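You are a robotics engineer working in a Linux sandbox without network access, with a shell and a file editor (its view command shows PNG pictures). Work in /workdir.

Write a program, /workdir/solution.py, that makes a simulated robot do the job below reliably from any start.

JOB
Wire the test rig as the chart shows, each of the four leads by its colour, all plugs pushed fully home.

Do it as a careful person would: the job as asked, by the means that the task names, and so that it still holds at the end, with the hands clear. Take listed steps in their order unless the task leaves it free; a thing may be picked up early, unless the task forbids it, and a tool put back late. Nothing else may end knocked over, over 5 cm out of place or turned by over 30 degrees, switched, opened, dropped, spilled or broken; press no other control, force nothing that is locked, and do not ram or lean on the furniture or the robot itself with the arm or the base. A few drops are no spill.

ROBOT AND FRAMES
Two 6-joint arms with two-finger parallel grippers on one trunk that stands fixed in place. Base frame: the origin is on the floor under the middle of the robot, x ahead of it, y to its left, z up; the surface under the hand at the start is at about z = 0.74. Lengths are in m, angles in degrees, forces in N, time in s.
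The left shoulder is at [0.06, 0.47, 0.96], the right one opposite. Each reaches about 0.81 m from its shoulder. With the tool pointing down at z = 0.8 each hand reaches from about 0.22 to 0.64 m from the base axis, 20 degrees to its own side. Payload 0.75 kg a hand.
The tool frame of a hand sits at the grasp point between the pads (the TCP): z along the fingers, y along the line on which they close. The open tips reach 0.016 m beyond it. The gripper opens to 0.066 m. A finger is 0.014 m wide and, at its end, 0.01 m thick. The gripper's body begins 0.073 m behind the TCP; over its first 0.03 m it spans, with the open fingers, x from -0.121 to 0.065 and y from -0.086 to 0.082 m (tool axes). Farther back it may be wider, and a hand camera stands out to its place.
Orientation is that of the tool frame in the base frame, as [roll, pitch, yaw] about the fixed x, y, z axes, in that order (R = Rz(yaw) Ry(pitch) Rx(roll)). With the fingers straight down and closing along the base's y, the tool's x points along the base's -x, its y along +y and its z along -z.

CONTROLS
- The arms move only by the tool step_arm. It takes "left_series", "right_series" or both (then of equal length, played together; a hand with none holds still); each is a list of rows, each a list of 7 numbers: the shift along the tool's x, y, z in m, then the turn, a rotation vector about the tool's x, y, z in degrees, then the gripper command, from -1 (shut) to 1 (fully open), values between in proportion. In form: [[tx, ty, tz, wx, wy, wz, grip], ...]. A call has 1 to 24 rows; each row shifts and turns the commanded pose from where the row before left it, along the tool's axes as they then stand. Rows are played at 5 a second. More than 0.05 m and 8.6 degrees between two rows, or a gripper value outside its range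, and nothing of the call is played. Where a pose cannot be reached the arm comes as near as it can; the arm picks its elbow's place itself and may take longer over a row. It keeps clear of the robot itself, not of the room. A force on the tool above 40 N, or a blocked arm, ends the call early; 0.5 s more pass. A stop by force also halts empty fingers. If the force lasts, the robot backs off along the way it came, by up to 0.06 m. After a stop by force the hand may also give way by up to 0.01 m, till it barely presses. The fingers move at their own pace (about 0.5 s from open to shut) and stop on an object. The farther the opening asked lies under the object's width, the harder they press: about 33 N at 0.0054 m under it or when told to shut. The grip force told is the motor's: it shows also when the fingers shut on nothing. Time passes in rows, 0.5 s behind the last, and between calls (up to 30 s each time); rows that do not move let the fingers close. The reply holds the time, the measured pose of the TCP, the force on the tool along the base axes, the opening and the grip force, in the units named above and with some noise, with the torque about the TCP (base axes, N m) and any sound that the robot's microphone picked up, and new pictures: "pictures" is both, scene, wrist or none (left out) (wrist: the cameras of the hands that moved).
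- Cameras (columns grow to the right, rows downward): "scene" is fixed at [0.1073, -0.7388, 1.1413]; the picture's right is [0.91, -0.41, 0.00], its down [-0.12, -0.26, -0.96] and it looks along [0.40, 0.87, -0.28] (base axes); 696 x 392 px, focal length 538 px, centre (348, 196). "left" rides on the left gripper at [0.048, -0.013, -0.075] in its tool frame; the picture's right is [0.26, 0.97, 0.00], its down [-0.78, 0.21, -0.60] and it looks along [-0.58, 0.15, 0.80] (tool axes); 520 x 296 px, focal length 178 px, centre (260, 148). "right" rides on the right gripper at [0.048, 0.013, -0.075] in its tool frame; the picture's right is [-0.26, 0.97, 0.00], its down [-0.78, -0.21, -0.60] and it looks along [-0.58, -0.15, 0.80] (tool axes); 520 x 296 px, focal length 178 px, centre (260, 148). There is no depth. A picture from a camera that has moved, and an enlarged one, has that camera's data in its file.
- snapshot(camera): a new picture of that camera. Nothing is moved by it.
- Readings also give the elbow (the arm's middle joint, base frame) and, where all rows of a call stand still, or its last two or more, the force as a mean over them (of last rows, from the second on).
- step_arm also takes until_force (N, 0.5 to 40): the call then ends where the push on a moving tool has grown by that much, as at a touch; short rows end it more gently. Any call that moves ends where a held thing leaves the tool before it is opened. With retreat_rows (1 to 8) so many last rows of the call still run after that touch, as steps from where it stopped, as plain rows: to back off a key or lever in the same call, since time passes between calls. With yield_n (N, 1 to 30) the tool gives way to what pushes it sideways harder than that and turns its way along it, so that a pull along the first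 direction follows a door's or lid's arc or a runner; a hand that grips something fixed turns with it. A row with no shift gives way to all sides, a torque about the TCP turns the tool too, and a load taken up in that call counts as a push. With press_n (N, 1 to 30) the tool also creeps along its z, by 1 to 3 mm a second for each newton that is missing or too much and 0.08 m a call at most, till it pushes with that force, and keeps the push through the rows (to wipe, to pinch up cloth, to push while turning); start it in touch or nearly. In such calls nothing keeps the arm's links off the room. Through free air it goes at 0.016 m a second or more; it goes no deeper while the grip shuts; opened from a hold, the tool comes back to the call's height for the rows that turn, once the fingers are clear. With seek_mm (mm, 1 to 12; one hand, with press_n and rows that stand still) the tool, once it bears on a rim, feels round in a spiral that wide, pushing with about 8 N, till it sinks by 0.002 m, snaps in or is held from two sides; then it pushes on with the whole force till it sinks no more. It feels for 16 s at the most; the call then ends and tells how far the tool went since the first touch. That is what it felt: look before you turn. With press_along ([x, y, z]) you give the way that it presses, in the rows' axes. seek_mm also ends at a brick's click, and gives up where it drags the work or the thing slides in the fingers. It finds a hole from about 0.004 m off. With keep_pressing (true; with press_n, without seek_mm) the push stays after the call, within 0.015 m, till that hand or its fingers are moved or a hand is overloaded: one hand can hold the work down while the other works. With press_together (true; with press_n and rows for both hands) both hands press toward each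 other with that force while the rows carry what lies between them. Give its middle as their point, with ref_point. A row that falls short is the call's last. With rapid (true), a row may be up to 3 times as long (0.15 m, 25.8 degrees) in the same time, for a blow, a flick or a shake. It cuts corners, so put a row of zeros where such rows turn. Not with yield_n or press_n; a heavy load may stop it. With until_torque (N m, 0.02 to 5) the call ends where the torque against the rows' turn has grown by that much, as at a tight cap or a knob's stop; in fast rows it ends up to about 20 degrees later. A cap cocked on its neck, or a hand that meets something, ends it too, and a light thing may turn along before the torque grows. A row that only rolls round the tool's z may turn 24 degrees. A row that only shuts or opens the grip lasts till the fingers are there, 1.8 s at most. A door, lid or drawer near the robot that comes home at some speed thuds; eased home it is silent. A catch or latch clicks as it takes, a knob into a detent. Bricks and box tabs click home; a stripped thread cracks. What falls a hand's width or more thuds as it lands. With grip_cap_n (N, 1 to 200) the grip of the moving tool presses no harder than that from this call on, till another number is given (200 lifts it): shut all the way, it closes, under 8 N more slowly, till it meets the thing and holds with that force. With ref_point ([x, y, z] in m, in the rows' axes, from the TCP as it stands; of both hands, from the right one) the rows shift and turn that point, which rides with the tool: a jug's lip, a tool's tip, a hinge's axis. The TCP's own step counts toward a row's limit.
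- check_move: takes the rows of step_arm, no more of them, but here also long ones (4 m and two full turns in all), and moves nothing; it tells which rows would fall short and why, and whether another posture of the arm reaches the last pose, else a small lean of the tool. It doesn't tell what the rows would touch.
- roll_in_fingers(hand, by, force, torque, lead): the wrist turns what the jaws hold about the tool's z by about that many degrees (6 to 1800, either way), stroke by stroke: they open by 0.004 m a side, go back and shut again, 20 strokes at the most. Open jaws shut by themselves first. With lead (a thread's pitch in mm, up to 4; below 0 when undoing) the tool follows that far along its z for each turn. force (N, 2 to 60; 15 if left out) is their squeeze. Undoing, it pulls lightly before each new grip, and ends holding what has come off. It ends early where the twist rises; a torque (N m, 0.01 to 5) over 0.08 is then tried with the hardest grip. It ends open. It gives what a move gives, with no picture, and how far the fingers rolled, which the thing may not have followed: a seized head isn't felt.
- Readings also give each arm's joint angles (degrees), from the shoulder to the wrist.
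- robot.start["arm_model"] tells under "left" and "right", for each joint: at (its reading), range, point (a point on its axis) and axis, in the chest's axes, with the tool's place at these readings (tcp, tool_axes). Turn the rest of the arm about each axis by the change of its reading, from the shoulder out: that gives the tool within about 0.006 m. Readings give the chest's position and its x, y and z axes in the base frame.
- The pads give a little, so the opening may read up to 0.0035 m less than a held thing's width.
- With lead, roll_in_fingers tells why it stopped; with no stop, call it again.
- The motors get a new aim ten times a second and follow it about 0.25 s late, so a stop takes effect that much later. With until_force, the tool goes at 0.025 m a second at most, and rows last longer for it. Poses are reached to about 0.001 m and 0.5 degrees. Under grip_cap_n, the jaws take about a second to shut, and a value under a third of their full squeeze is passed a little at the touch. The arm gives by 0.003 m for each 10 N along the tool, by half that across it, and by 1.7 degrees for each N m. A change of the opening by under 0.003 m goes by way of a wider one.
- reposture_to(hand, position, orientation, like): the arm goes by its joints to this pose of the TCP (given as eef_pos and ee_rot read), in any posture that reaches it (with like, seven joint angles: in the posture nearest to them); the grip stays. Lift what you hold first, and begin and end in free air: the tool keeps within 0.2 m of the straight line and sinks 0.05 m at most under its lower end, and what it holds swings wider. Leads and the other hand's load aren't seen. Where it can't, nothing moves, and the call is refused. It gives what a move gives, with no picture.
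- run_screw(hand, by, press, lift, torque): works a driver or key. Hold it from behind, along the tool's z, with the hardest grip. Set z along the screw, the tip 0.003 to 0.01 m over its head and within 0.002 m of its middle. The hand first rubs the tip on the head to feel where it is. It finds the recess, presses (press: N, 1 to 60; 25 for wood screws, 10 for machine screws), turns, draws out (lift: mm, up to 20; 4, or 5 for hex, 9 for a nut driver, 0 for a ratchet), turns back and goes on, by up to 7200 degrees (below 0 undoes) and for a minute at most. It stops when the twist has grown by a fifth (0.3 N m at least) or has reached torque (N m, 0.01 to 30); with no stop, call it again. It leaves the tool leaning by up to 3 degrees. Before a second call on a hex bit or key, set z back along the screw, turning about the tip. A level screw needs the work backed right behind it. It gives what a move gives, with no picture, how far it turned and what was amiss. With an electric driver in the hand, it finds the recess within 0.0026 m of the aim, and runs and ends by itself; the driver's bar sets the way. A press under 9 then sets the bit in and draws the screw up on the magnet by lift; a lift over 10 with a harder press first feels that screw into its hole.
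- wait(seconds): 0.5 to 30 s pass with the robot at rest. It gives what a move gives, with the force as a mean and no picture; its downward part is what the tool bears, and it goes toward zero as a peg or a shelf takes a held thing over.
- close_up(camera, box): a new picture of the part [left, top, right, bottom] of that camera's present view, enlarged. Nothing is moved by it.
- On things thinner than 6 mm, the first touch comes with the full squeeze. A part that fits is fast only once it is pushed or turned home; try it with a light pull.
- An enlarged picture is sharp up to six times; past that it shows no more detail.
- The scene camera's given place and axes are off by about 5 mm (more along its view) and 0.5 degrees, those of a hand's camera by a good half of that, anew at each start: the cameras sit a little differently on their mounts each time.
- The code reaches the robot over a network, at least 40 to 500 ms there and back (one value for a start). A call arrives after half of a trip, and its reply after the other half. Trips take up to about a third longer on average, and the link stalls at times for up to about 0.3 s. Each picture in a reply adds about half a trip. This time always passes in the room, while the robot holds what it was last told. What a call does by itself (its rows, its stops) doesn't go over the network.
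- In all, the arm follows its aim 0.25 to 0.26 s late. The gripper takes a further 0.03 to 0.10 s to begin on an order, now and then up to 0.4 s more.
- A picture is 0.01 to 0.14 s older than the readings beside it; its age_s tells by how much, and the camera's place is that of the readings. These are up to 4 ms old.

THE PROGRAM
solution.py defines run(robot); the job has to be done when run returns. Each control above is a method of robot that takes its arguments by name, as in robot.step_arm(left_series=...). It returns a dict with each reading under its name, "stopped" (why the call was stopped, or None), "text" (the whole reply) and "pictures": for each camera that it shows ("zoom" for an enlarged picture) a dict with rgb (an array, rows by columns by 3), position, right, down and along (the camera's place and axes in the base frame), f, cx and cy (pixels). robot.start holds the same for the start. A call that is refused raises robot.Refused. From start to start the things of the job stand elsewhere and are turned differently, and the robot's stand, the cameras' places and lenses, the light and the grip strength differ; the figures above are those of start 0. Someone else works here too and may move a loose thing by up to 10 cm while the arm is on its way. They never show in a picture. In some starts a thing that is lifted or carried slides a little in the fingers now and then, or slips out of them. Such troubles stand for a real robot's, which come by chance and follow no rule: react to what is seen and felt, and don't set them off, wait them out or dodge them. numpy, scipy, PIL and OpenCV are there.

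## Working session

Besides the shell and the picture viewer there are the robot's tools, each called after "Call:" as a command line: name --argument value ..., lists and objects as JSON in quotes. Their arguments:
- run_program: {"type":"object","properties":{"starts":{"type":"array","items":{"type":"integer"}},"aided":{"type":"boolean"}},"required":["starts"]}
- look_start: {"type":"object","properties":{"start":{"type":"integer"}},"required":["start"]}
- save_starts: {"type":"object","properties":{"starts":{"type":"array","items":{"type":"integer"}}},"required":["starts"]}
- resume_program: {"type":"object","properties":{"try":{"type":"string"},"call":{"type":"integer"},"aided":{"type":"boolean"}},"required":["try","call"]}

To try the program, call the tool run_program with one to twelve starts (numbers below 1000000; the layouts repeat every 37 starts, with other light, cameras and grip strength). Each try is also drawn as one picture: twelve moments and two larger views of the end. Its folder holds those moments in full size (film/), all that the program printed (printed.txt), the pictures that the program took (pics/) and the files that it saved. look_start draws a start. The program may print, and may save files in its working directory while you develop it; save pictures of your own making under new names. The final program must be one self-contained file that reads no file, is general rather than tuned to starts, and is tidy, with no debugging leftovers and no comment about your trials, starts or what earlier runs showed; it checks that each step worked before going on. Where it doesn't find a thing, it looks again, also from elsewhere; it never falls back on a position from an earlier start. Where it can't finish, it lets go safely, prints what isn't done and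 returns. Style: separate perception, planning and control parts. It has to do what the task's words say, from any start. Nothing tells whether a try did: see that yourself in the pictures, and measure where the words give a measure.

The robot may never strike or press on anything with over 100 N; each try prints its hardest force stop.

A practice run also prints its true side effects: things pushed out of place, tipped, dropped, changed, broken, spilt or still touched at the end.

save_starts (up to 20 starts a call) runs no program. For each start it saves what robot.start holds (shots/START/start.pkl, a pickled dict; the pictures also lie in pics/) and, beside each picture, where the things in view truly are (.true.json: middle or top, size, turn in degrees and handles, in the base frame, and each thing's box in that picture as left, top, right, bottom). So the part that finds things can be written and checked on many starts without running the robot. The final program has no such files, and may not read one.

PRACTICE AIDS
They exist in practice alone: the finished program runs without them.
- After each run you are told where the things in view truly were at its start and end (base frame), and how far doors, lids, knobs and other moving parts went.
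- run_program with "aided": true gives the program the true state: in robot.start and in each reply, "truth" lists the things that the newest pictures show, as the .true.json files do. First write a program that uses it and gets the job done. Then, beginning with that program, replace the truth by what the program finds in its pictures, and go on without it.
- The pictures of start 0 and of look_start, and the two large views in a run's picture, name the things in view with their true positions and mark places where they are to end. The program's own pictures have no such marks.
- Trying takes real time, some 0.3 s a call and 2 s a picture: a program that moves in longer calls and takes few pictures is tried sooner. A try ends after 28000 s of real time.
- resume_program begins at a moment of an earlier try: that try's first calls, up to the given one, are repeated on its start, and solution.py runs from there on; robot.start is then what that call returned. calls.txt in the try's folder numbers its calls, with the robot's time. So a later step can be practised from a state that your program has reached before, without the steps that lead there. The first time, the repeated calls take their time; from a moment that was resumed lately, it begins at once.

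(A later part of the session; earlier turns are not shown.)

```bash
cd /workdir; cat dev/src/a_geometry.py dev/src/b_models.py dev/src/e_plugs.py
```

```text
"""Wire the test rig: pick up each plug, steer it to its socket by sight and push it home.

Parts: geometry, models of the things, perception, planning, control, and the job itself.
Lengths are in metres and angles in radians unless a name or comment says otherwise.
"""
from collections import Counter, namedtuple
from itertools import product

import cv2
import numpy as np
from scipy.spatial.transform import Rotation

MM = 1e-3
DEG = np.pi / 180
HANDS = ("left", "right")


# ======================================================================================
# Geometry
# ======================================================================================

def turn(vector):
    """Rotation matrix of a rotation vector."""
    return cv2.Rodrigues(np.array(vector, float))[0]


def turn_vector(matrix):
    return Rotation.from_matrix(matrix[:3, :3]).as_rotvec()


def frame(position=(0, 0, 0), rotation=np.eye(3)):
    pose = np.eye(4)
    pose[:3, :3], pose[:3, 3] = rotation, position
    return pose


def square_frame(position, rotation):
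    """A frame whose axes are put exactly at right angles."""
    return frame(position, Rotation.from_matrix(rotation).as_matrix())


def inverse(pose):
    return frame(-pose[:3, :3].T @ pose[:3, 3], pose[:3, :3].T)


def carry(pose, points):
    """Points given in a frame, expressed in that frame's parent."""
    return np.asarray(points) @ pose[:3, :3].T + pose[:3, 3]


def nudge(step):
    """Frame of a six-vector: shift, then rotation vector."""
    return frame(step[:3], turn(step[3:]))


def gap(target, pose):
    """Six-vector from a pose to a target, along the parent's axes."""
    return np.r_[target[:3, 3] - pose[:3, 3], turn_vector(target[:3, :3] @ pose[:3, :3].T)]


def moved(pose, step):
    """A pose shifted and turned about its own origin, along the parent's axes."""
    step = np.r_[step, 0, 0, 0]
    return frame(pose[:3, 3] + step[:3], turn(step[3:6]) @ pose[:3, :3])


def flat(x, y, z, yaw):
    return frame((x, y, z), turn((0, 0, yaw)))


def heading(pose):
    return np.arctan2(pose[1, 0], pose[0, 0])


def wrap(angle):
    return (angle + np.pi) % (2 * np.pi) - np.pi


def unit(vectors):
    return vectors / (np.linalg.norm(vectors, axis=-1, keepdims=True) + 1e-12)


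def spread(mm, degrees):
    """Six-vector of standard deviations."""
    return np.r_[np.broadcast_to(mm, 3) * MM, np.broadcast_to(degrees, 3) * DEG]


def grid(*axes):
    return np.stack(np.meshgrid(*axes, indexing="ij"), -1).reshape(-1, len(axes))
# ======================================================================================
# Models of the things (sizes in mm)
# ======================================================================================

# The rig's frame lies on the bench under the middle of the supply's front: x into the
# devices, y to the left, z up. A plug's frame lies in its shoulder, x along its nose.
BENCH_Z = 0.74
SOCKET_Z = 40
Device = namedtuple("Device", "y width height depth")
DEVICES = {"jig": Device(145, 84, 56, 99), "supply": Device(0, 130, 66, 127),
           "meter": Device(-146, 84, 56, 65), "phone": Device(-275, 64, 45, 139)}
Socket = namedtuple("Socket", "device y kind")
SOCKETS = {"BOOT JIG +": Socket("jig", 20, "banana"), "BOOT JIG -": Socket("jig", -20, "banana"),
           "DC SUPPLY +": Socket("supply", 44, "banana"), "DC SUPPLY -": Socket("supply", 4, "banana"),
           "DC SUPPLY USB": Socket("supply", -40, "wide"), "METER IN": Socket("meter", 20, "narrow"),
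           "METER OUT": Socket("meter", -20, "wide"), "PHONE PORT": Socket("phone", 0, "narrow")}
CHART = {"red": ("BOOT JIG +", "DC SUPPLY +"), "black": ("BOOT JIG -", "DC SUPPLY -"),
         "white": ("DC SUPPLY USB", "METER IN"), "orange": ("METER OUT", "PHONE PORT")}
COLOUR_OF = {name: colour for colour, names in CHART.items() for name in names}

DEVICE_SOLIDS = [grid([0, depth], [y - width / 2, y + width / 2], [0, height]) * MM
                 for y, width, height, depth in DEVICES.values()]

# Printed strokes under a socket, by the last word of its name: y0, z0, y1, z1.
STROKES = {
    "+": [(0, 20.5, 0, 23), (0, 26, 0, 28.5), (1.5, 24.5, 4, 24.5), (-1.5, 24.5, -4, 24.5)],
    "-": [(-4.8, 23.8, 4.8, 23.8)],
    "USB": [(12.2, 22, 12.2, 28), (6.2, 22, 6.2, 28), (-6, 20, -6, 28), (10.3, 20.1, 8.1, 20.1),
            (1.5, 27.7, -1.5, 27.7), (1.5, 20.2, -1.5, 20.2), (-7.5, 27.7, -10, 27.7), (-7.5, 20.2, -10, 20.2)],
    "IN": [(5.1, 19.5, 5.1, 28), (1.4, 19.5, 1.4, 24), (-5, 23.5, -5, 28), (0.2, 27, -3.8, 20.5)],
    "OUT": [(12.4, 22, 12.4, 25.5), (5.4, 22, 5.4, 25.5), (2.2, 22, 2.2, 28), (-3.8, 22, -3.8, 26),
            (-9.5, 19.5, -9.5, 26), (10, 27.6, 8, 27.6), (10, 19.8, 8, 19.8), (0.3, 19.8, -1.9, 19.8),
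            (-6.5, 27.4, -8, 27.4), (-11, 27.4, -13, 27.4)],
    "PORT": []}
OUTLINES = {"wide": (14.0, 6.35), "narrow": (10.2, 4.35)}
RING_RADII = (7.7, 2.8)

Shape = namedtuple("Shape", "length width height corner nose nose_width nose_height")
SHAPES = {"wide": Shape(26.1, 16.1, 8.05, 2.4, 9, 12, 4.5), "narrow": Shape(24.3, 12.25, 6.65, 2.4, 6.5, 8.2, 2.6),
          "banana": Shape(28, 9.3, 9.3, 2.7, 15, 3.7, 3.7), "cable": Shape(30, 5.4, 4.4, 2.2, 2, 4, 4)}
SLEEVE = 8

# Marks are points on edges and printed lines. Across an edge the colour, weighted by
# `tint`, rises toward `side`; a line of the given `width` stands out by that colour.
# With the tint ANY every change of colour counts.
Marks = namedtuple("Marks", "point along side tint width")
BRIGHT, METAL, ANY = (0.3, 0.35, 0.35), (0, -0.5, -0.5), (0, 0, 0)


def pick(marks, chosen):
    return Marks(*(column[chosen] for column in marks))


def joined(parts):
    return Marks(*(np.concatenate(column) for column in zip(*parts)))


def edge(start, end, side, tint=BRIGHT, width=0.0, pitch=3.0):
    start, end = np.array(start, float), np.array(end, float)
    count = max(2, int(np.linalg.norm(end - start) / pitch))
    share = (np.arange(count)[:, None] + 0.5) / count
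    return Marks((start + share * (end - start)) * MM,
                 *(np.tile(np.array(v, float), (count, 1)) for v in (unit(end - start), side, tint)),
                 np.full(count, width * MM))


def stroke(y0, z0, y1, z1, width):
    return edge((0, y0, z0), (0, y1, z1), unit(np.array([0, z0 - z1, y1 - y0], float)), width=width, pitch=1.5)


def socket_pose(name):
    socket = SOCKETS[name]
    return frame(np.array([0, DEVICES[socket.device].y + socket.y, SOCKET_Z]) * MM)


def socket_marks(name):
    y, kind = socket_pose(name)[1, 3] / MM, SOCKETS[name].kind
    parts = [stroke(y + y0, z0, y + y1, z1, 2.1) for y0, z0, y1, z1 in STROKES[name.split()[-1]]]
    if kind == "banana":
        for radius in RING_RADII:
            ends = np.linspace(0, 2 * np.pi, int(3 + 2 * radius))
            ys, zs = y + 1.01 * radius * np.cos(ends), SOCKET_Z + 1.01 * radius * np.sin(ends)
            parts += [stroke(ys[i], zs[i], ys[i + 1], zs[i + 1], 0.8) for i in range(len(ends) - 1)]
    else:
        w, h = np.array(OUTLINES[kind]) / 2
        for sign in (-1, 1):
            parts.append(stroke(y - w + 1, SOCKET_Z + sign * h, y + w - 1, SOCKET_Z + sign * h, 0.8))
            parts.append(stroke(y + sign * w, SOCKET_Z - h + 1, y + sign * w, SOCKET_Z + h - 1, 0.8))
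    return parts


def device_marks(name):
    y, width, height, _ = DEVICES[name]
    if name == "phone":
        pink = (-0.8, 0.8, 0)
        parts = [edge((1.5, y - 25, 44.8), (1.5, y + 25, 44.8), (0, 0, 1), pink),
                 edge((0.6, y - 25, 35.6), (0.6, y + 25, 35.6), (0, 0, -1), pink),
                 edge((0.7, y - 25, 3.2), (0.7, y + 25, 3.2), (0, 0, -1))]
        for sign in (-1, 1):
            parts += [edge((1, y + sign * 25.5, 4), (1, y + sign * 25.5, 30), (0, sign, 0)),
                      edge((6, y + sign * 28, 0), (6, y + sign * 45, 0), (0, 0, -1), (-0.5, 1, 0))]
        return parts
    tint = {"jig": (0, 0.3, 0.7), "supply": BRIGHT, "meter": (0.4, 0.6, 0)}[name]
    left, right = y + width / 2, y - width / 2
    return [edge((0, left, height), (0, right, height), (0, 0, 1), tint),
            edge((0, left, 0), (0, right, 0), (0, 0, -1)),
            edge((0, left, 0), (0, left, height), (0, 1, 0), tint),
            edge((0, right, 0), (0, right, height), (0, -1, 0), tint)]


def rig_marks(devices=tuple(DEVICES)):
    return joined([part for name in devices for part in device_marks(name)]
                  + [part for name, socket in SOCKETS.items() if socket.device in devices
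                     for part in socket_marks(name)])


RIG_MARKS = rig_marks()

# Colour weights that rise from a lead's colour to the mat, its shadows and the dark panels.
TINTS = {"red": (-0.8, 0.8, 0), "orange": (-0.6, 0.1, 0.6), "white": (-1, 1.2, -0.6), "black": (0.1, 0.6, 0.1)}
MAT = np.array([160.0, 195.0, 168.0])


def section(x, width, height, corner, facets=1):
    """Corners of a cross-section: a rectangle whose corners are cut in so many facets."""
    angles = np.linspace(0, np.pi / 2, facets + 1)
    quarter = np.array([width, height]) / 2 + corner * (np.c_[np.cos(angles), np.sin(angles)] - 1)
    return np.array([(x, sy * y, sz * z) for sy in (-1, 1) for sz in (-1, 1) for y, z in quarter]) * MM


def plug_solids(kind):
    """Corners of a plug's body, nose and cable sleeve."""
    length, width, height, corner, nose, nose_width, nose_height = SHAPES[kind]
    facets, nose_corner = (1, 1.1) if kind == "banana" else (2, 0.1)
    return (np.r_[section(-length + 0.15, width, height, corner, facets), section(-0.15, width, height, corner, facets)],
            np.r_[section(0, nose_width, nose_height, nose_corner), section(nose - 1.4, nose_width, nose_height, nose_corner),
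                  section(nose, nose_width - 1.3, nose_height - 1.3, 0.6 * nose_corner)],
            np.r_[section(-length, 5.6, 5.6, 2.8, 2), section(-length - SLEEVE, 4.6, 4.6, 2.3, 2)])


PLUG_SOLIDS = {kind: plug_solids(kind) for kind in SHAPES}


def obstacles(plugged):
    """The devices, and the plugs that sit in these sockets."""
    return DEVICE_SOLIDS + [carry(socket_pose(name), np.concatenate(PLUG_SOLIDS[SOCKETS[name].kind]))
                            for name in plugged]


# A finger as convex solids in the tool's frame, y counted outward from its gripping edge.
FINGER = [np.array(corners) * MM for corners in (
    [(-1.6, 0, 15.3), (8.9, 0, 15.3), (-30.6, 8.3, -60), (-30.6, 25, -60), (15.6, 4.4, -25), (15.6, 21.7, -25)],
    [(x, y, z) for y in (7, 27.5)
     for x, z in ((22, -58), (27, -52), (27, -46), (22, -40), (17, -39), (-7, -35), (-7, -65))],
    [(x, y, z) for x, z, outer in ((25, -70, 23.5), (17, -49, 27.5), (-17, -70, 23.5)) for y in (8, outer)])]
FINGERTIP = grid([-7, 7], [0, 10], [-10, 16]) * MM


def finger_solids(opening, parts=FINGER):
    return [(corners + (0, opening / 2, 0)) * (1, side, 1) for corners in parts for side in (1, -1)]
# ======================================================================================
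# Perception: loose plugs on the mat
# ======================================================================================

# `room` is the free width of mat to the left and right of the place where a plug is gripped.
# `cable` lists short pieces of its cable, each described like a plug, and `under` the
# colours of the leads that lie across that cable.
Plug = namedtuple("Plug", "colour kind pose score room cable under", defaults=(1.0, (0.02, 0.02), (), frozenset()))


def ramp(values, low, high):
    return np.clip((values - low) / (high - low), 0, 1)


def laid(x, y, yaw, kind):
    return flat(x, y, SHAPES[kind].height / 2 * MM, yaw)


def bench_places(picture, camera, height):
    """Where each pixel's ray meets the level plane at this height, and how far away that is."""
    columns, rows = np.meshgrid(*(np.arange(n) + 0.5 for n in picture.size))
    rays = np.dstack([(np.dstack([columns, rows]) - picture.centre) / picture.focal, np.ones_like(rows)])
    rays = rays @ camera[:3, :3].T
    depth = (camera[2, 3] - height) / np.maximum(-rays[..., 2], 1e-3)
    return camera[:3, 3] + rays * depth[..., None], depth


def mat_colour(picture, camera):
    """The mat's colour where it shows in front of the devices, or None."""
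    places = bench_places(picture, camera, 0)[0]
    x, y = places[..., 0], places[..., 1]
    chosen = (picture.hidden == 0) & (x > -0.25) & (x < -0.01) & (y > -0.33) & (y < 0.28)
    return np.median(picture.rgb[chosen], 0) if chosen.mean() > 0.05 else None


def colour_maps(picture):
    """How much of each lead's colour, and of the mat's, each pixel shows; NaN where the bench is hidden."""
    rgb = cv2.GaussianBlur(picture.rgb, (0, 0), 0.7) / MAT.astype(np.float32)
    green = rgb[..., 1]
    plain = (np.abs(rgb / (green[..., None] + 0.02) - 1).max(-1) < 0.1) & (green > 0.4) & (picture.hidden == 0)
    sums = cv2.resize(np.dstack([rgb, np.ones_like(green)]) * plain[..., None], None, fx=0.125, fy=0.125,
                      interpolation=cv2.INTER_AREA)
    sums = cv2.resize(cv2.GaussianBlur(sums, (0, 0), picture.focal / 150), green.shape[::-1]) + 0.01
    red, green, blue = np.moveaxis(rgb / (sums[..., :3] / sums[..., 3:]), -1, 0)
    warm, grey = red - green, np.minimum(red, blue) - green
    yellow = (green - blue) / np.maximum(warm, 0.1)
    maps = {"red": ramp(warm, 0.2, 0.7) * ramp(yellow, 0.3, 0.15) * ramp(green, 1.1, 0.9),
            "orange": ramp(warm, 0.15, 0.55) * ramp(yellow, 0.15, 0.3),
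            "white": ramp(grey, 0.03, 0.11) * ramp(green, 0.7, 0.95),
            "black": ramp(green - 3 * np.clip(grey, 0, 0.04), 0.62, 0.38) * ramp(warm, 0.35, 0.2),
            "mat": plain}
    return {colour: np.where(picture.hidden > 0, np.nan, values).astype(np.float32) for colour, values in maps.items()}


def plug_pattern(kind):
    """Points in and beside a plug, and their weights: above zero where its colour belongs."""
    length, width, _, _, nose, _, _ = SHAPES[kind]
    along, half = np.linspace(-length + 2, -2.5, 6), width / 2
    groups = [(grid(along, [1.3 - half, half - 1.3]), 0.3), (grid(-length - np.arange(3, 18, 3), [0]), 0.15),
              (grid(along, [-half - 1.7, half + 1.7]), -0.3), (grid(-length - np.array([2.5, 6]), [-5, 5]), -0.1),
              (grid([2], [1 - half, half - 1]), -0.07), (grid([nose - 1, nose + 4], [0]), -0.08)]
    return (np.concatenate([points for points, _ in groups]) * MM,
            np.concatenate([np.full(len(points), weight / len(points)) for points, weight in groups]))


def plug_scores(picture, values, kind, poses):
    """How well a plug at each of these poses in the camera's frame explains a colour map, from -1 to 1."""
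    points, weights = plug_pattern(kind)
    rise = np.where(weights < 0, 0.35 * SHAPES[kind].height * MM, 0)
    seen = [sample(values, picture.project(np.c_[points, sign * rise] @ poses[:, :3, :3].transpose(0, 2, 1)
                                           + poses[:, None, :3, 3]), np.nan) for sign in (-1, 1)]
    return np.nan_to_num(2 * np.fmin(*seen) - 1) @ weights


def thick_spots(picture, values, camera):
    """Places on the bench where a colour lies thicker than a cable, the thickest first."""
    xs, ys = np.arange(-0.4, 0.07, 0.0015), np.arange(-0.5, 0.45, 0.0015)
    places = grid(xs, ys, [4 * MM])
    local = carry(inverse(camera), places)
    steep = np.linalg.norm(local, axis=1) < 2.6 * camera[2, 3]
    top = (np.nan_to_num(sample(values, picture.project(local))) * steep).reshape(len(xs), len(ys))
    thick = cv2.GaussianBlur(top, (0, 0), 2.0)
    thick = np.where(thick > 0.6, thick - cv2.GaussianBlur(top, (0, 0), 9.0), 0)
    spots = []
    while len(spots) < 12 and thick.max() > 0.25:
        row, column = np.unravel_index(thick.argmax(), thick.shape)
        spots.append(np.array([xs[row], ys[column]]))
        cv2.circle(thick, (int(column), int(row)), 12, 0, -1)
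    return spots


def fit_loose(picture, values, camera, colour, kind, spot):
    """The best plug of this kind round a spot."""
    to_camera, middle = inverse(camera), middle_of(kind)
    poses = np.array([to_camera @ laid(*spot, yaw, kind) for yaw in np.arange(0, 360, 10) * DEG])
    shifts = np.array([frame(shift) for shift in grid(np.arange(-12, 13, 2) * MM, np.arange(-4.5, 5, 1.5) * MM, [0])])
    poses = (poses[:, None] @ shifts @ inverse(middle)).reshape(-1, 4, 4)
    scores = plug_scores(picture, values, kind, poses)
    pose, share = poses[scores.argmax()], 0
    if scores.max() > 0.4:
        reach, model = MM / pose[2, 3], plug_model(kind, TINTS[colour])
        poses = np.array([pose @ frame(shift) for shift in grid(np.arange(-9, 4.1, 0.75) * MM, [-MM, 0, MM], [0])])
        pose = poses[edge_scores(picture, poses, model(picture, pose), max(1, 0.6 * reach * picture.focal)).argmax()]
        pose, share, _, _ = fit_pose([picture], model, pose @ middle, pose, spread((2, 2, 0.5), (2, 1, 5)),
                                     (2.5 * reach, 1.5 * reach, reach))
    return Plug(colour, kind, camera @ pose, 0.7 * plug_scores(picture, values, kind, pose[None])[0] + 0.3 * share)


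def on_mat(picture, maps, camera, plug):
    angles = np.arange(0, 360, 10) * DEG
    ring = np.c_[32 * np.cos(angles) - 12, 20 * np.sin(angles), 0 * angles] * MM
    seen = sample(maps["mat"], picture.project(carry(inverse(camera) @ plug.pose, ring)), np.nan)
    return np.nansum(seen) > 0.55 * np.isfinite(seen).sum()


def room_beside(picture, maps, camera, plug):
    """How far the mat is free of leads on either side of the place where a plug is gripped."""
    pose, half = inverse(camera) @ plug.pose, SHAPES[plug.kind].width / 2 * MM
    along, widths = np.arange(-23, -7, 1.5) * MM, np.arange(0, 0.021, 0.001)
    body = picture.outline(carry(pose, PLUG_SOLIDS[plug.kind][0] * (1, 1.3, 1.3)))[:, 0]
    room = []
    for side in (1, -1):
        pixels = picture.project(carry(pose, grid(along, side * (half + widths), [0])))
        own = inside(body, pixels)
        taken = np.max([np.nan_to_num(sample(maps[colour], pixels)) * ~(own & (colour in (plug.colour, "black")))
                        for colour in CHART], 0)
        blocked = (taken > 0.7).reshape(len(along), -1).sum(0) >= 2
        room.append(widths[blocked.argmax()] if blocked.any() else widths[-1])
    return tuple(room)


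def follow_cable(picture, maps, camera, plug):
    """The pieces of a plug's cable that show, from the plug on."""
    def strength(poses):
        points = grid([0], [-1.3 * MM, 0, 1.3 * MM], [0], [1]) @ (inverse(camera) @ poses).swapaxes(-1, -2)
        return np.nan_to_num(sample(maps[plug.colour], picture.project(points[..., :3]))).mean(-1)

    bends = np.arange(-16, 17, 2) * DEG
    steps = np.array([flat(0, 0, 0, bend) @ frame((-0.005, 0, 0)) for bend in bends])
    arcs = np.array([np.linalg.matrix_power(steps, count) for count in (1, 2, 3, 4)])
    pose, pieces, unseen = laid(*spine(plug, SLEEVE * MM)[0, :2], heading(plug.pose), "cable"), [], 0
    while unseen < 5 and len(pieces) < 30:
        pose = pose @ steps[(strength(pose @ arcs).mean(0) - 0.4 * np.abs(bends)).argmax()]
        unseen = 0 if strength(pose) > 0.45 else unseen + 1
        if not unseen:
            piece = Plug(plug.colour, "cable", pose @ inverse(middle_of("cable")))
            pieces.append(piece._replace(room=room_beside(picture, maps, camera, piece)))
    return pieces


def leads_across(picture, maps, camera, plug):
    """The colours of the other leads that lie over a plug or its cable."""
    course = np.array([plug.pose[:3, 3]] + [spine(part)[6] for part in [plug, *plug.cable]])
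    pixels = picture.project(carry(inverse(camera), np.linspace(course[:-1], course[1:], 16)))
    hidden = sample(maps[plug.colour], pixels, np.nan) < 0.3
    return {colour for colour in CHART if (hidden & (sample(maps[colour], pixels) > 0.6)).sum() > 2}


def find_plugs(picture, camera, names, near=None):
    """Sightings of the plugs for these sockets, on the mat or `near` a plug, the surest first.

    Poses are in the rig's frame. One plug may be listed as both of its lead's kinds.
    """
    def plausible(plug):
        if near:
            return plug.score > 0.55 and np.linalg.norm(spine(plug) - spine(near), axis=1).max() < 0.02
        return plug.score > 0.9 or plug.score > 0.62 and on_mat(picture, maps, camera, plug)

    plugs, maps = [], colour_maps(picture)
    found = [fit_loose(picture, maps[colour], camera, colour, kind, spot)
             for colour, kind in sorted({(COLOUR_OF[name], SOCKETS[name].kind) for name in names})
             for spot in thick_spots(picture, maps[colour], camera)]
    for plug in sorted(found, key=lambda plug: -plug.score):
        if plausible(plug) and all(apart(plug, other) > 0.008 for other in plugs if other[:2] == plug[:2]):
            plug = plug._replace(room=room_beside(picture, maps, camera, plug),
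                                 cable=follow_cable(picture, maps, camera, plug))
            plugs.append(plug._replace(under=leads_across(picture, maps, camera, plug)))
    return plugs


def likeliest(sightings, names):
    """The choice of sightings that best accounts for the plugs of these sockets."""
    plugs = []
    for colour, ends in CHART.items():
        options = [[None] + [plug for plug in sightings if plug[:2] == (colour, SOCKETS[name].kind)]
                   for name in ends if name in names]
        choices = [[plug for plug in choice if plug] for choice in product(*options)]
        plugs += max((choice for choice in choices if len(choice) < 2 or apart(*choice) > 0.008),
                     key=lambda choice: sum(plug.score - 0.55 for plug in choice))
    return plugs


def in_view(picture, camera, plug):
    points = np.c_[plug_pattern(plug.kind)[0], np.zeros(len(plug_pattern(plug.kind)[1]))]
    return picture.shows(picture.project(carry(inverse(camera) @ plug.pose, points))).mean() > 0.9


def spine(plug, tail=0.0):
    """Points along a plug's axis from back to front, with so much of its cable taken as straight."""
    return carry(plug.pose, grid(np.linspace(-SHAPES[plug.kind].length * MM - tail, 0, 12), [0], [0]))


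def apart(plug, other, tail=0.0):
    """The least distance from a plug's axis to that of another and its tail."""
    return np.linalg.norm(spine(plug)[:, None] - spine(other, tail), axis=-1).min()


def alike(plug, other):
    return plug[:2] == other[:2] and np.linalg.norm(spine(plug) - spine(other), axis=1).max() < 0.012
```

```bash
cd /workdir; cat dev/src/m_arm.py dev/src/n_eye.py dev/src/k_kinematics.py; cat dev/mk.py dev/ed.py dev/tr.sh
```

```text
# ======================================================================================
# Control: one arm
# ======================================================================================

FULL_OPENING = 0.066


class Trouble(Exception):
    """A step did not work."""


def between(start, end, step, angle):
    """Poses on the straight way from one pose to another, without the first."""
    way = gap(end, start)
    count = int(max(np.linalg.norm(way[:3]) / step, np.linalg.norm(way[3:]) / angle)) + 1
    return [moved(start, way * (k + 1) / count) for k in range(count)]


def line_weights(way, along, aside, angle):
    """Weights of a six-vector, from tolerances along a line and across it (mm) and for turns (degrees)."""
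    weights = np.diag(1 / spread(aside, angle))
    weights[:3, :3] += (1 / along - 1 / aside) / MM * np.outer(unit(way), unit(way))
    return weights


class Arm:
    """Moves one hand. Targets are true poses in the rig's frame.

    Friction holds a joint until its command runs ahead by the joint's slack; `lead` is how
    much of that slack is taken up, and to which side.
    """
    SAG = np.array([0, -0.35, 0.05, 0, 0, 0]) * DEG

    def __init__(self, robot, side):
        self.robot, self.side = robot, side
        self.kinematics = Kinematics(robot.start, side)
        self.calibration = Calibration(self.kinematics)
        self.take(robot.start)
        self.aim, self.grip, self.lead, self.sounds = self.reading, 1.0, np.zeros(6), ""

    def take(self, reply):
        self.reply = reply
        self.joints = np.array(reply[self.side + "_joint angles"])[MOVING_JOINTS] * DEG
        self.reading, self.jacobian = self.kinematics.chain(self.joints)
        self.opening = reply[self.side + "_gripper_width"]

    @property
    def pose(self):
        return self.calibration.true_pose(self.reading)

    @property
    def slack(self):
        reach = np.linalg.norm((self.reading[:3, 3] - self.kinematics.points[1])[:2])
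        return np.array([0.15, 0.35 + 1.4 * reach, 0.4, 0.2, 0.22, 0.25]) * DEG

    @property
    def force(self):
        return self.reply[self.side + "_contact_force"] @ self.calibration.rig[:3, :3]

    def margin(self, pose):
        return self.kinematics.margin(self.calibration.reading_for(pose, 1))

    def call(self, control, **arguments):
        try:
            return getattr(self.robot, control)(**arguments)
        except self.robot.Refused as refusal:
            raise Trouble(f"the robot refused: {refusal}") from refusal

    def play(self, aims, may_stop=False, **options):
        """Send the commanded pose through `aims`."""
        for first in range(0, len(aims), 24):
            rows, path, before = [], [self.aim] + aims[first:first + 24], self.joints
            for start, end in zip(path, path[1:]):
                step = gap(inverse(start) @ end, np.eye(4))
                rows.append([*step[:3].tolist(), *(step[3:] / DEG).tolist(), self.grip])
            self.take(self.call("step_arm", **{self.side + "_series": rows, "pictures": "none", **options}))
            self.aim, self.sounds = path[-1], self.sounds + str(self.reply.get("heard", ""))
            if self.reply["stopped"]:
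                self.aim, self.lead = self.reading, np.zeros(6)
                if may_stop:
                    return
                raise Trouble(f"the {self.side} arm was stopped: {self.reply['stopped']}")
            self.track_slack(path, self.joints - before)

    def track_slack(self, path, went):
        commands = [joints for joints in map(self.kinematics.joints, path) if joints is not None]
        steps = wrap(np.diff(commands, axis=0)) if len(commands) > 1 else np.zeros((1, 6))
        for step in steps:
            self.lead = np.clip(self.lead + step, -self.slack, self.slack)
        if len(steps) == 1:
            sliding = (went * steps[0] > 0) & (np.abs(went) > 0.15 * DEG) & (np.abs(went) > 0.5 * np.abs(steps[0]))
            self.lead = np.where(sliding, np.sign(went) * self.slack, self.lead)

    def travel(self, *targets, step=0.03):
        """Go in straight lines through these poses, with each joint's slack taken up ahead of it."""
        poses, aims, before, lead = [self.reading], [self.aim], self.joints, self.lead
        for target in targets:
            poses += between(poses[-1], self.calibration.reading_for(target), step, 6 * DEG)
        for pose in poses[1:]:
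            joints = self.kinematics.joints(pose)
            if joints is not None:
                lead, before = np.clip(lead + 6 * wrap(joints - before), -self.slack, self.slack), joints
                pose = moved(pose, self.kinematics.chain(joints)[1] @ (lead + self.SAG))
            aims += between(aims[-1], pose, 0.048, 8.4 * DEG)
        self.play(aims[1:])

    def miss(self, target, tip):
        """From the frame `tip` on the tool to where it is with the tool at `target`."""
        return gap(target @ tip, self.pose @ tip)

    def correct(self, miss, weights, tip, least=0.2):
        """One small move of the frame `tip` on the tool. No joint reverses for under `least` times its slack."""
        jacobian = self.jacobian.copy()
        jacobian[:3] += np.cross(jacobian[3:].T, self.reading[:3, :3] @ tip[:3, 3]).T
        rows = weights @ np.kron(np.eye(2), self.calibration.rig[:3, :3].T) @ jacobian
        freedom = np.full(6, 4 * DEG)
        for _ in range(3):
            step = np.linalg.solve(rows.T @ rows + np.diag(freedom ** -2), rows.T @ weights @ miss)
            take_up = np.sign(step) * self.slack - self.lead
            freedom = np.where(np.abs(step) < least * np.abs(take_up), 1e-5, freedom)
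        step = step + np.where(freedom > 1e-5, take_up, 0)
        commanded = self.kinematics.joints(self.aim)
        if commanded is None:
            raise Trouble(f"the {self.side} arm does not reach")
        aim = moved(self.aim, gap(self.kinematics.chain(commanded + step)[0], self.kinematics.chain(commanded)[0]))
        self.play(between(self.aim, aim, 0.04, 8 * DEG))

    def press(self, newtons):
        """Push toward the devices with a set force, giving way to the sides; a little upward, as the wrist dips."""
        along = self.aim[:3, :3].T @ self.calibration.rig[:3, :3] @ unit(np.array([1, 0, 0.1]))
        self.play([self.aim] * 9, True, press_n=newtons, press_along=along.tolist(), yield_n=3)

    def ease_off(self):
        """End a push: at a stop by touch the robot takes its command back to where the tool is."""
        self.play([moved(self.aim, k * MM * self.calibration.rig[:3, 0]) for k in (1, 2, 3)], True, until_force=0.5)

    def settle(self):
        """After a long free move, bring the reckoned command in line with the readings."""
        self.aim = moved(self.aim, 0.6 * gap(moved(self.reading, self.jacobian @ (self.lead + self.SAG)), self.aim))

    def ask_opening(self, opening):
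        self.grip = float(np.clip(2 * opening / FULL_OPENING - 1, -1, 1))

    def set_opening(self, opening):
        self.ask_opening(opening)
        self.play([self.aim])
# ======================================================================================
# Control: the camera on a hand
# ======================================================================================

class Eye:
    """Takes a hand's pictures and keeps its arm's calibration true by them."""

    def __init__(self, arm):
        picture = Picture(arm.robot.start["pictures"][arm.side])
        self.arm, self.gains, self.located = arm, 1.0, False
        self.size, self.focal, self.centre = picture.size, picture.focal, picture.centre
        self.mount, self.mount_known = inverse(arm.reading) @ picture.given_pose, False
        self.find_mount(picture)

    @property
    def pose(self):
        return self.arm.pose @ self.mount

    def find_mount(self, picture):
        fit = fit_mount(picture, self.mount, self.arm.opening)
        if fit.share > 0.7:
            self.mount, self.mount_known = inverse(fit.pose), True

    def mask(self, picture, on_tool=(), in_rig=(), margin=0.012):
        solids = [carry(inverse(self.mount), solid) for solid in on_tool]
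        picture.hide(solids + [carry(inverse(self.pose), solid) for solid in in_rig], margin)

    def close(self, point, zoom):
        """An enlarged picture round a point of the rig's frame."""
        point, half = carry(inverse(self.pose), point), self.size / zoom / 2
        middle = np.clip(point[:2] / point[2] * self.focal + self.centre, half, self.size - half)
        box = np.round(np.r_[middle - half, middle + half]).astype(int).tolist()
        return Picture(self.arm.call("close_up", camera=self.arm.side, box=box)["pictures"]["zoom"], self.gains)

    def look(self, carried=()):
        """Take a picture and correct the arm's calibration by it. Returns whether the rig showed."""
        self.arm.play([self.arm.aim], pictures="wrist")
        picture = Picture(self.arm.reply["pictures"][self.arm.side], self.gains)
        if not self.mount_known and self.arm.opening > 0.05:
            self.find_mount(picture)
        self.mask(picture, finger_solids(self.arm.opening) + list(carried))
        found = self.located and self.locate(picture, False) or self.locate(picture, True)
        self.located |= found
        mat = mat_colour(picture, self.pose)
        if mat is not None:
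            self.gains = self.gains * MAT / mat
        return found

    def locate(self, picture, search):
        arm, guess, start = self.arm, inverse(self.pose), None
        pivot = guess @ frame(arm.pose[:3, 3])
        if search:
            turns = grid(*[np.arange(-9, 9.1, 1.5) * DEG] * 3)
            poses = np.array([pivot @ frame(rotation=turn(vector)) @ inverse(pivot) @ guess for vector in turns])
            start = poses[edge_scores(picture, poses, RIG_MARKS, 2.5).argmax()]
        fit = fit_pose([picture], lambda *_: RIG_MARKS, pivot, guess, arm.calibration.uncertainty(arm.reading),
                       (0.05, 0.04, 0.03, 0.02, 0.012, 0.007, 0.004), start)
        found = fit.share > 0.55 and fit.count > 50
        if found:
            arm.calibration.update(arm.reading, inverse(self.mount @ fit.pose), fit.covariance)
        return found

    def loose_plugs(self, picture, names, plugged, near=None):
        self.mask(picture, finger_solids(self.arm.opening), obstacles(plugged), 0.006)
        return find_plugs(picture, self.pose, names, near)

    def held_pose(self, plug):
        """The pose on the tool of a plug that was last known to be held as `plug`, or None."""
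        picture = self.close((self.arm.pose @ plug.pose @ middle_of(plug.kind))[:3, 3], 3)
        nearer_finger = finger_solids(self.arm.opening)[int(self.mount[1, 3] < 0)::2]
        self.mask(picture, nearer_finger, margin=0.002)
        fits = [fit_held(picture, inverse(self.mount) @ plug.pose, plug.kind, plug.colour, False)]
        if fits[0].share < 0.85:
            fits.append(fit_held(picture, inverse(self.mount) @ plug.pose, plug.kind, plug.colour, True))
        best = max(fits, key=lambda fit: fit.share)
        return self.mount @ best.pose if best.share > 0.6 else None

    def gaps(self, names):
        """How far the plugs in these neighbouring sockets stand out from home; None for an empty socket."""
        picture = self.close(np.mean([socket_pose(name)[:3, 3] for name in names], 0) - (0.015, 0, 0), 3)
        self.mask(picture, finger_solids(self.arm.opening), margin=0.004)
        return {name: fit_seated(picture, self.pose, name) for name in names}
# ======================================================================================
# Planning: what an arm can reach, and where it truly is
# ======================================================================================

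MOVING_JOINTS = [0, 1, 3, 4, 5, 6]
FINGERS_DOWN = np.diag([-1.0, 1.0, -1.0])


def tool_axes(yaw, lean):
    """Fingers down, leaning forward by `lean` along the heading `yaw`."""
    return turn((0, 0, yaw)) @ turn((0, -lean, 0)) @ FINGERS_DOWN


def angle_about(axis, start, end):
    start, end = start - axis * (start @ axis), end - axis * (end @ axis)
    return np.arctan2(axis @ np.cross(start, end), start @ end)


class Kinematics:
    def __init__(self, start, side):
        model, chest = start["arm_model"][side], np.array([0, 0, start["chest position"][2]])
        self.rest, self.limits = (np.array(model[key])[MOVING_JOINTS] * DEG for key in ("at", "range"))
        self.points = np.array(model["point"])[MOVING_JOINTS] + chest
        self.axes = unit(np.array(model["axis"])[MOVING_JOINTS])
        self.tool = square_frame(model["tcp"] + chest, np.array(model["tool_axes"]).T)

    def chain(self, joints):
        """The tool's pose and Jacobian at these joint angles."""
        pose, axes, points = np.eye(4), [], []
        for axis, point, angle in zip(self.axes, self.points, joints - self.rest):
            axes.append(pose[:3, :3] @ axis)
            points.append(carry(pose, point))
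            rotation = turn(axis * angle)
            pose = pose @ frame(point - rotation @ point, rotation)
        pose = pose @ self.tool
        return pose, np.c_[np.cross(axes, pose[:3, 3] - points), axes].T

    def joints(self, pose):
        """Joint angles for a tool pose, elbow up and wrist unflipped; None beyond the arm's length."""
        shoulder, elbow, wrist = self.points[[1, 2, 4]]
        axes, change = self.axes, np.zeros(6)
        reach = carry(pose @ inverse(self.tool), wrist) - shoulder
        upper, fore = elbow - shoulder, wrist - elbow
        bend = (reach @ reach - upper @ upper - fore @ fore) / (2 * np.linalg.norm(upper) * np.linalg.norm(fore))
        if abs(bend) > 1:
            return None
        change[0] = angle_about(axes[0], wrist - shoulder, reach)
        change[2] = np.arccos(bend) - angle_about(axes[2], upper, fore)
        swing, fold = turn(axes[0] * change[0]), turn(axes[2] * change[2])
        change[1] = angle_about(axes[1], upper + fold @ fore, swing.T @ reach)
        left = (swing @ turn(axes[1] * change[1]) @ fold).T @ pose[:3, :3] @ self.tool[:3, :3].T
        pointing = self.tool[:3, 2]
        change[3] = angle_about(axes[3], pointing, left @ pointing)
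        change[4] = np.arccos(np.clip(left @ pointing @ unit(fore), -1, 1)) - np.arccos(pointing @ unit(fore))
        left = (turn(axes[3] * change[3]) @ turn(axes[4] * change[4])).T @ left
        change[5] = angle_about(axes[5], axes[4], left @ axes[4])
        return wrap(self.rest + change)

    def margin(self, pose):
        """How far a pose is from joint limits, a straight elbow and a straight or flipped wrist, as an angle."""
        joints = self.joints(pose)
        if joints is None:
            return -1.0
        return min((joints - self.limits[:, 0]).min(), (self.limits[:, 1] - joints).min(),
                   joints[2] - 12 * DEG, joints[4] - 12 * DEG, 115 * DEG - abs(joints[3]))


class Calibration:
    """Kalman estimate of where the tool truly is in the rig's frame, given its reading.

    States: six joint offsets, the error of the rig's place and heading, and a six-vector
    for what is left, which fades as the tool travels.
    """
    LEFTOVER = spread(1.5, 0.7) ** 2

    def __init__(self, kinematics):
        self.kinematics, self.rig = kinematics, frame((0, 0, BENCH_Z))
        self.state, self.last = np.zeros(16), None
        self.covariance = np.diag(np.r_[np.array([0.8, 1, 1, 2.2, 2.2, 2.2]) * DEG, 10 * MM, 10 * MM, 3 * MM,
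                                        0.7 * DEG, np.sqrt(self.LEFTOVER)] ** 2)

    def memory(self, reading):
        if self.last is None:
            return 0.0
        return 0.9 * np.exp(-np.linalg.norm(gap(reading, self.last) / spread(200, 40)))

    def effect(self, reading):
        joints = self.kinematics.joints(reading)
        jacobian = self.kinematics.chain(self.kinematics.rest if joints is None else joints)[1]
        about_rig = np.r_[np.cross((0, 0, 1), reading[:3, 3] - self.rig[:3, 3]), 0, 0, 1]
        return np.c_[jacobian, np.eye(6)[:, :3], about_rig, np.eye(6)]

    def forecast(self, reading):
        kept = np.r_[np.ones(10), np.full(6, self.memory(reading))]
        fresh = np.diag(np.r_[np.zeros(10), self.LEFTOVER] * (1 - kept ** 2))
        return self.state * kept, self.covariance * np.outer(kept, kept) + fresh

    def true_pose(self, reading):
        return inverse(self.rig) @ moved(reading, self.effect(reading) @ self.forecast(reading)[0])

    def uncertainty(self, reading):
        effect = self.effect(reading)
        return effect @ self.forecast(reading)[1] @ effect.T

    def reading_for(self, pose, rounds=3):
        reading = self.rig @ pose
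        for _ in range(rounds):
            reading = moved(reading, gap(self.rig @ pose, self.rig @ self.true_pose(reading)))
        return reading

    def update(self, reading, pose, remaining):
        """Take in a pose that was fitted with `uncertainty` as its prior; `remaining` is the fit's covariance."""
        effect, before = self.effect(reading), self.uncertainty(reading)
        state, covariance = self.forecast(reading)
        gain = covariance @ effect.T @ np.linalg.inv(before)
        self.state = state + gain @ (gap(self.rig @ pose, reading) - effect @ state)
        self.covariance, self.last = covariance - gain @ (before - remaining) @ gain.T, reading
"""build solution.py: the program itself, plus (unless 'final') a tracing wrapper"""
import sys; sys.path.insert(0,'/workdir/dev'); import build; build.build()
s=open('/workdir/dev/sol.py').read()
if 'final' not in sys.argv:
    s+='''

import sys as _sys; _sys.path.insert(0,'/workdir/dev')
import tracer as _t
class _S:
    def __getattr__(s,n): return _G[n] if n in _G else object.__getattribute__(s,n)
    def __setattr__(s,n,v): _G[n]=v
_G=run.__globals__; _run=run
def run(robot):
    robot=_t.kit.Log(robot); _t.install(_S(),robot); _run(robot)
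'''
open('/workdir/solution.py','w').write(s)
def sub(p,*pairs):
    p='/workdir/dev/src/'+p; s=open(p).read()
    for a,b in pairs:
        assert s.count(a)==1,(p,a,s.count(a)); s=s.replace(a,b)
    open(p,'w').write(s)
grep -v '^c[0-9]*    [lr] ' /workdir/runs/$1/trace.txt | grep -v '   loc\|fit_held\|held_pose\|> glide\|> lower\|> let_go\|look_from\|fit_seated\|> push_home' | cut -c1-${2:-260}
```

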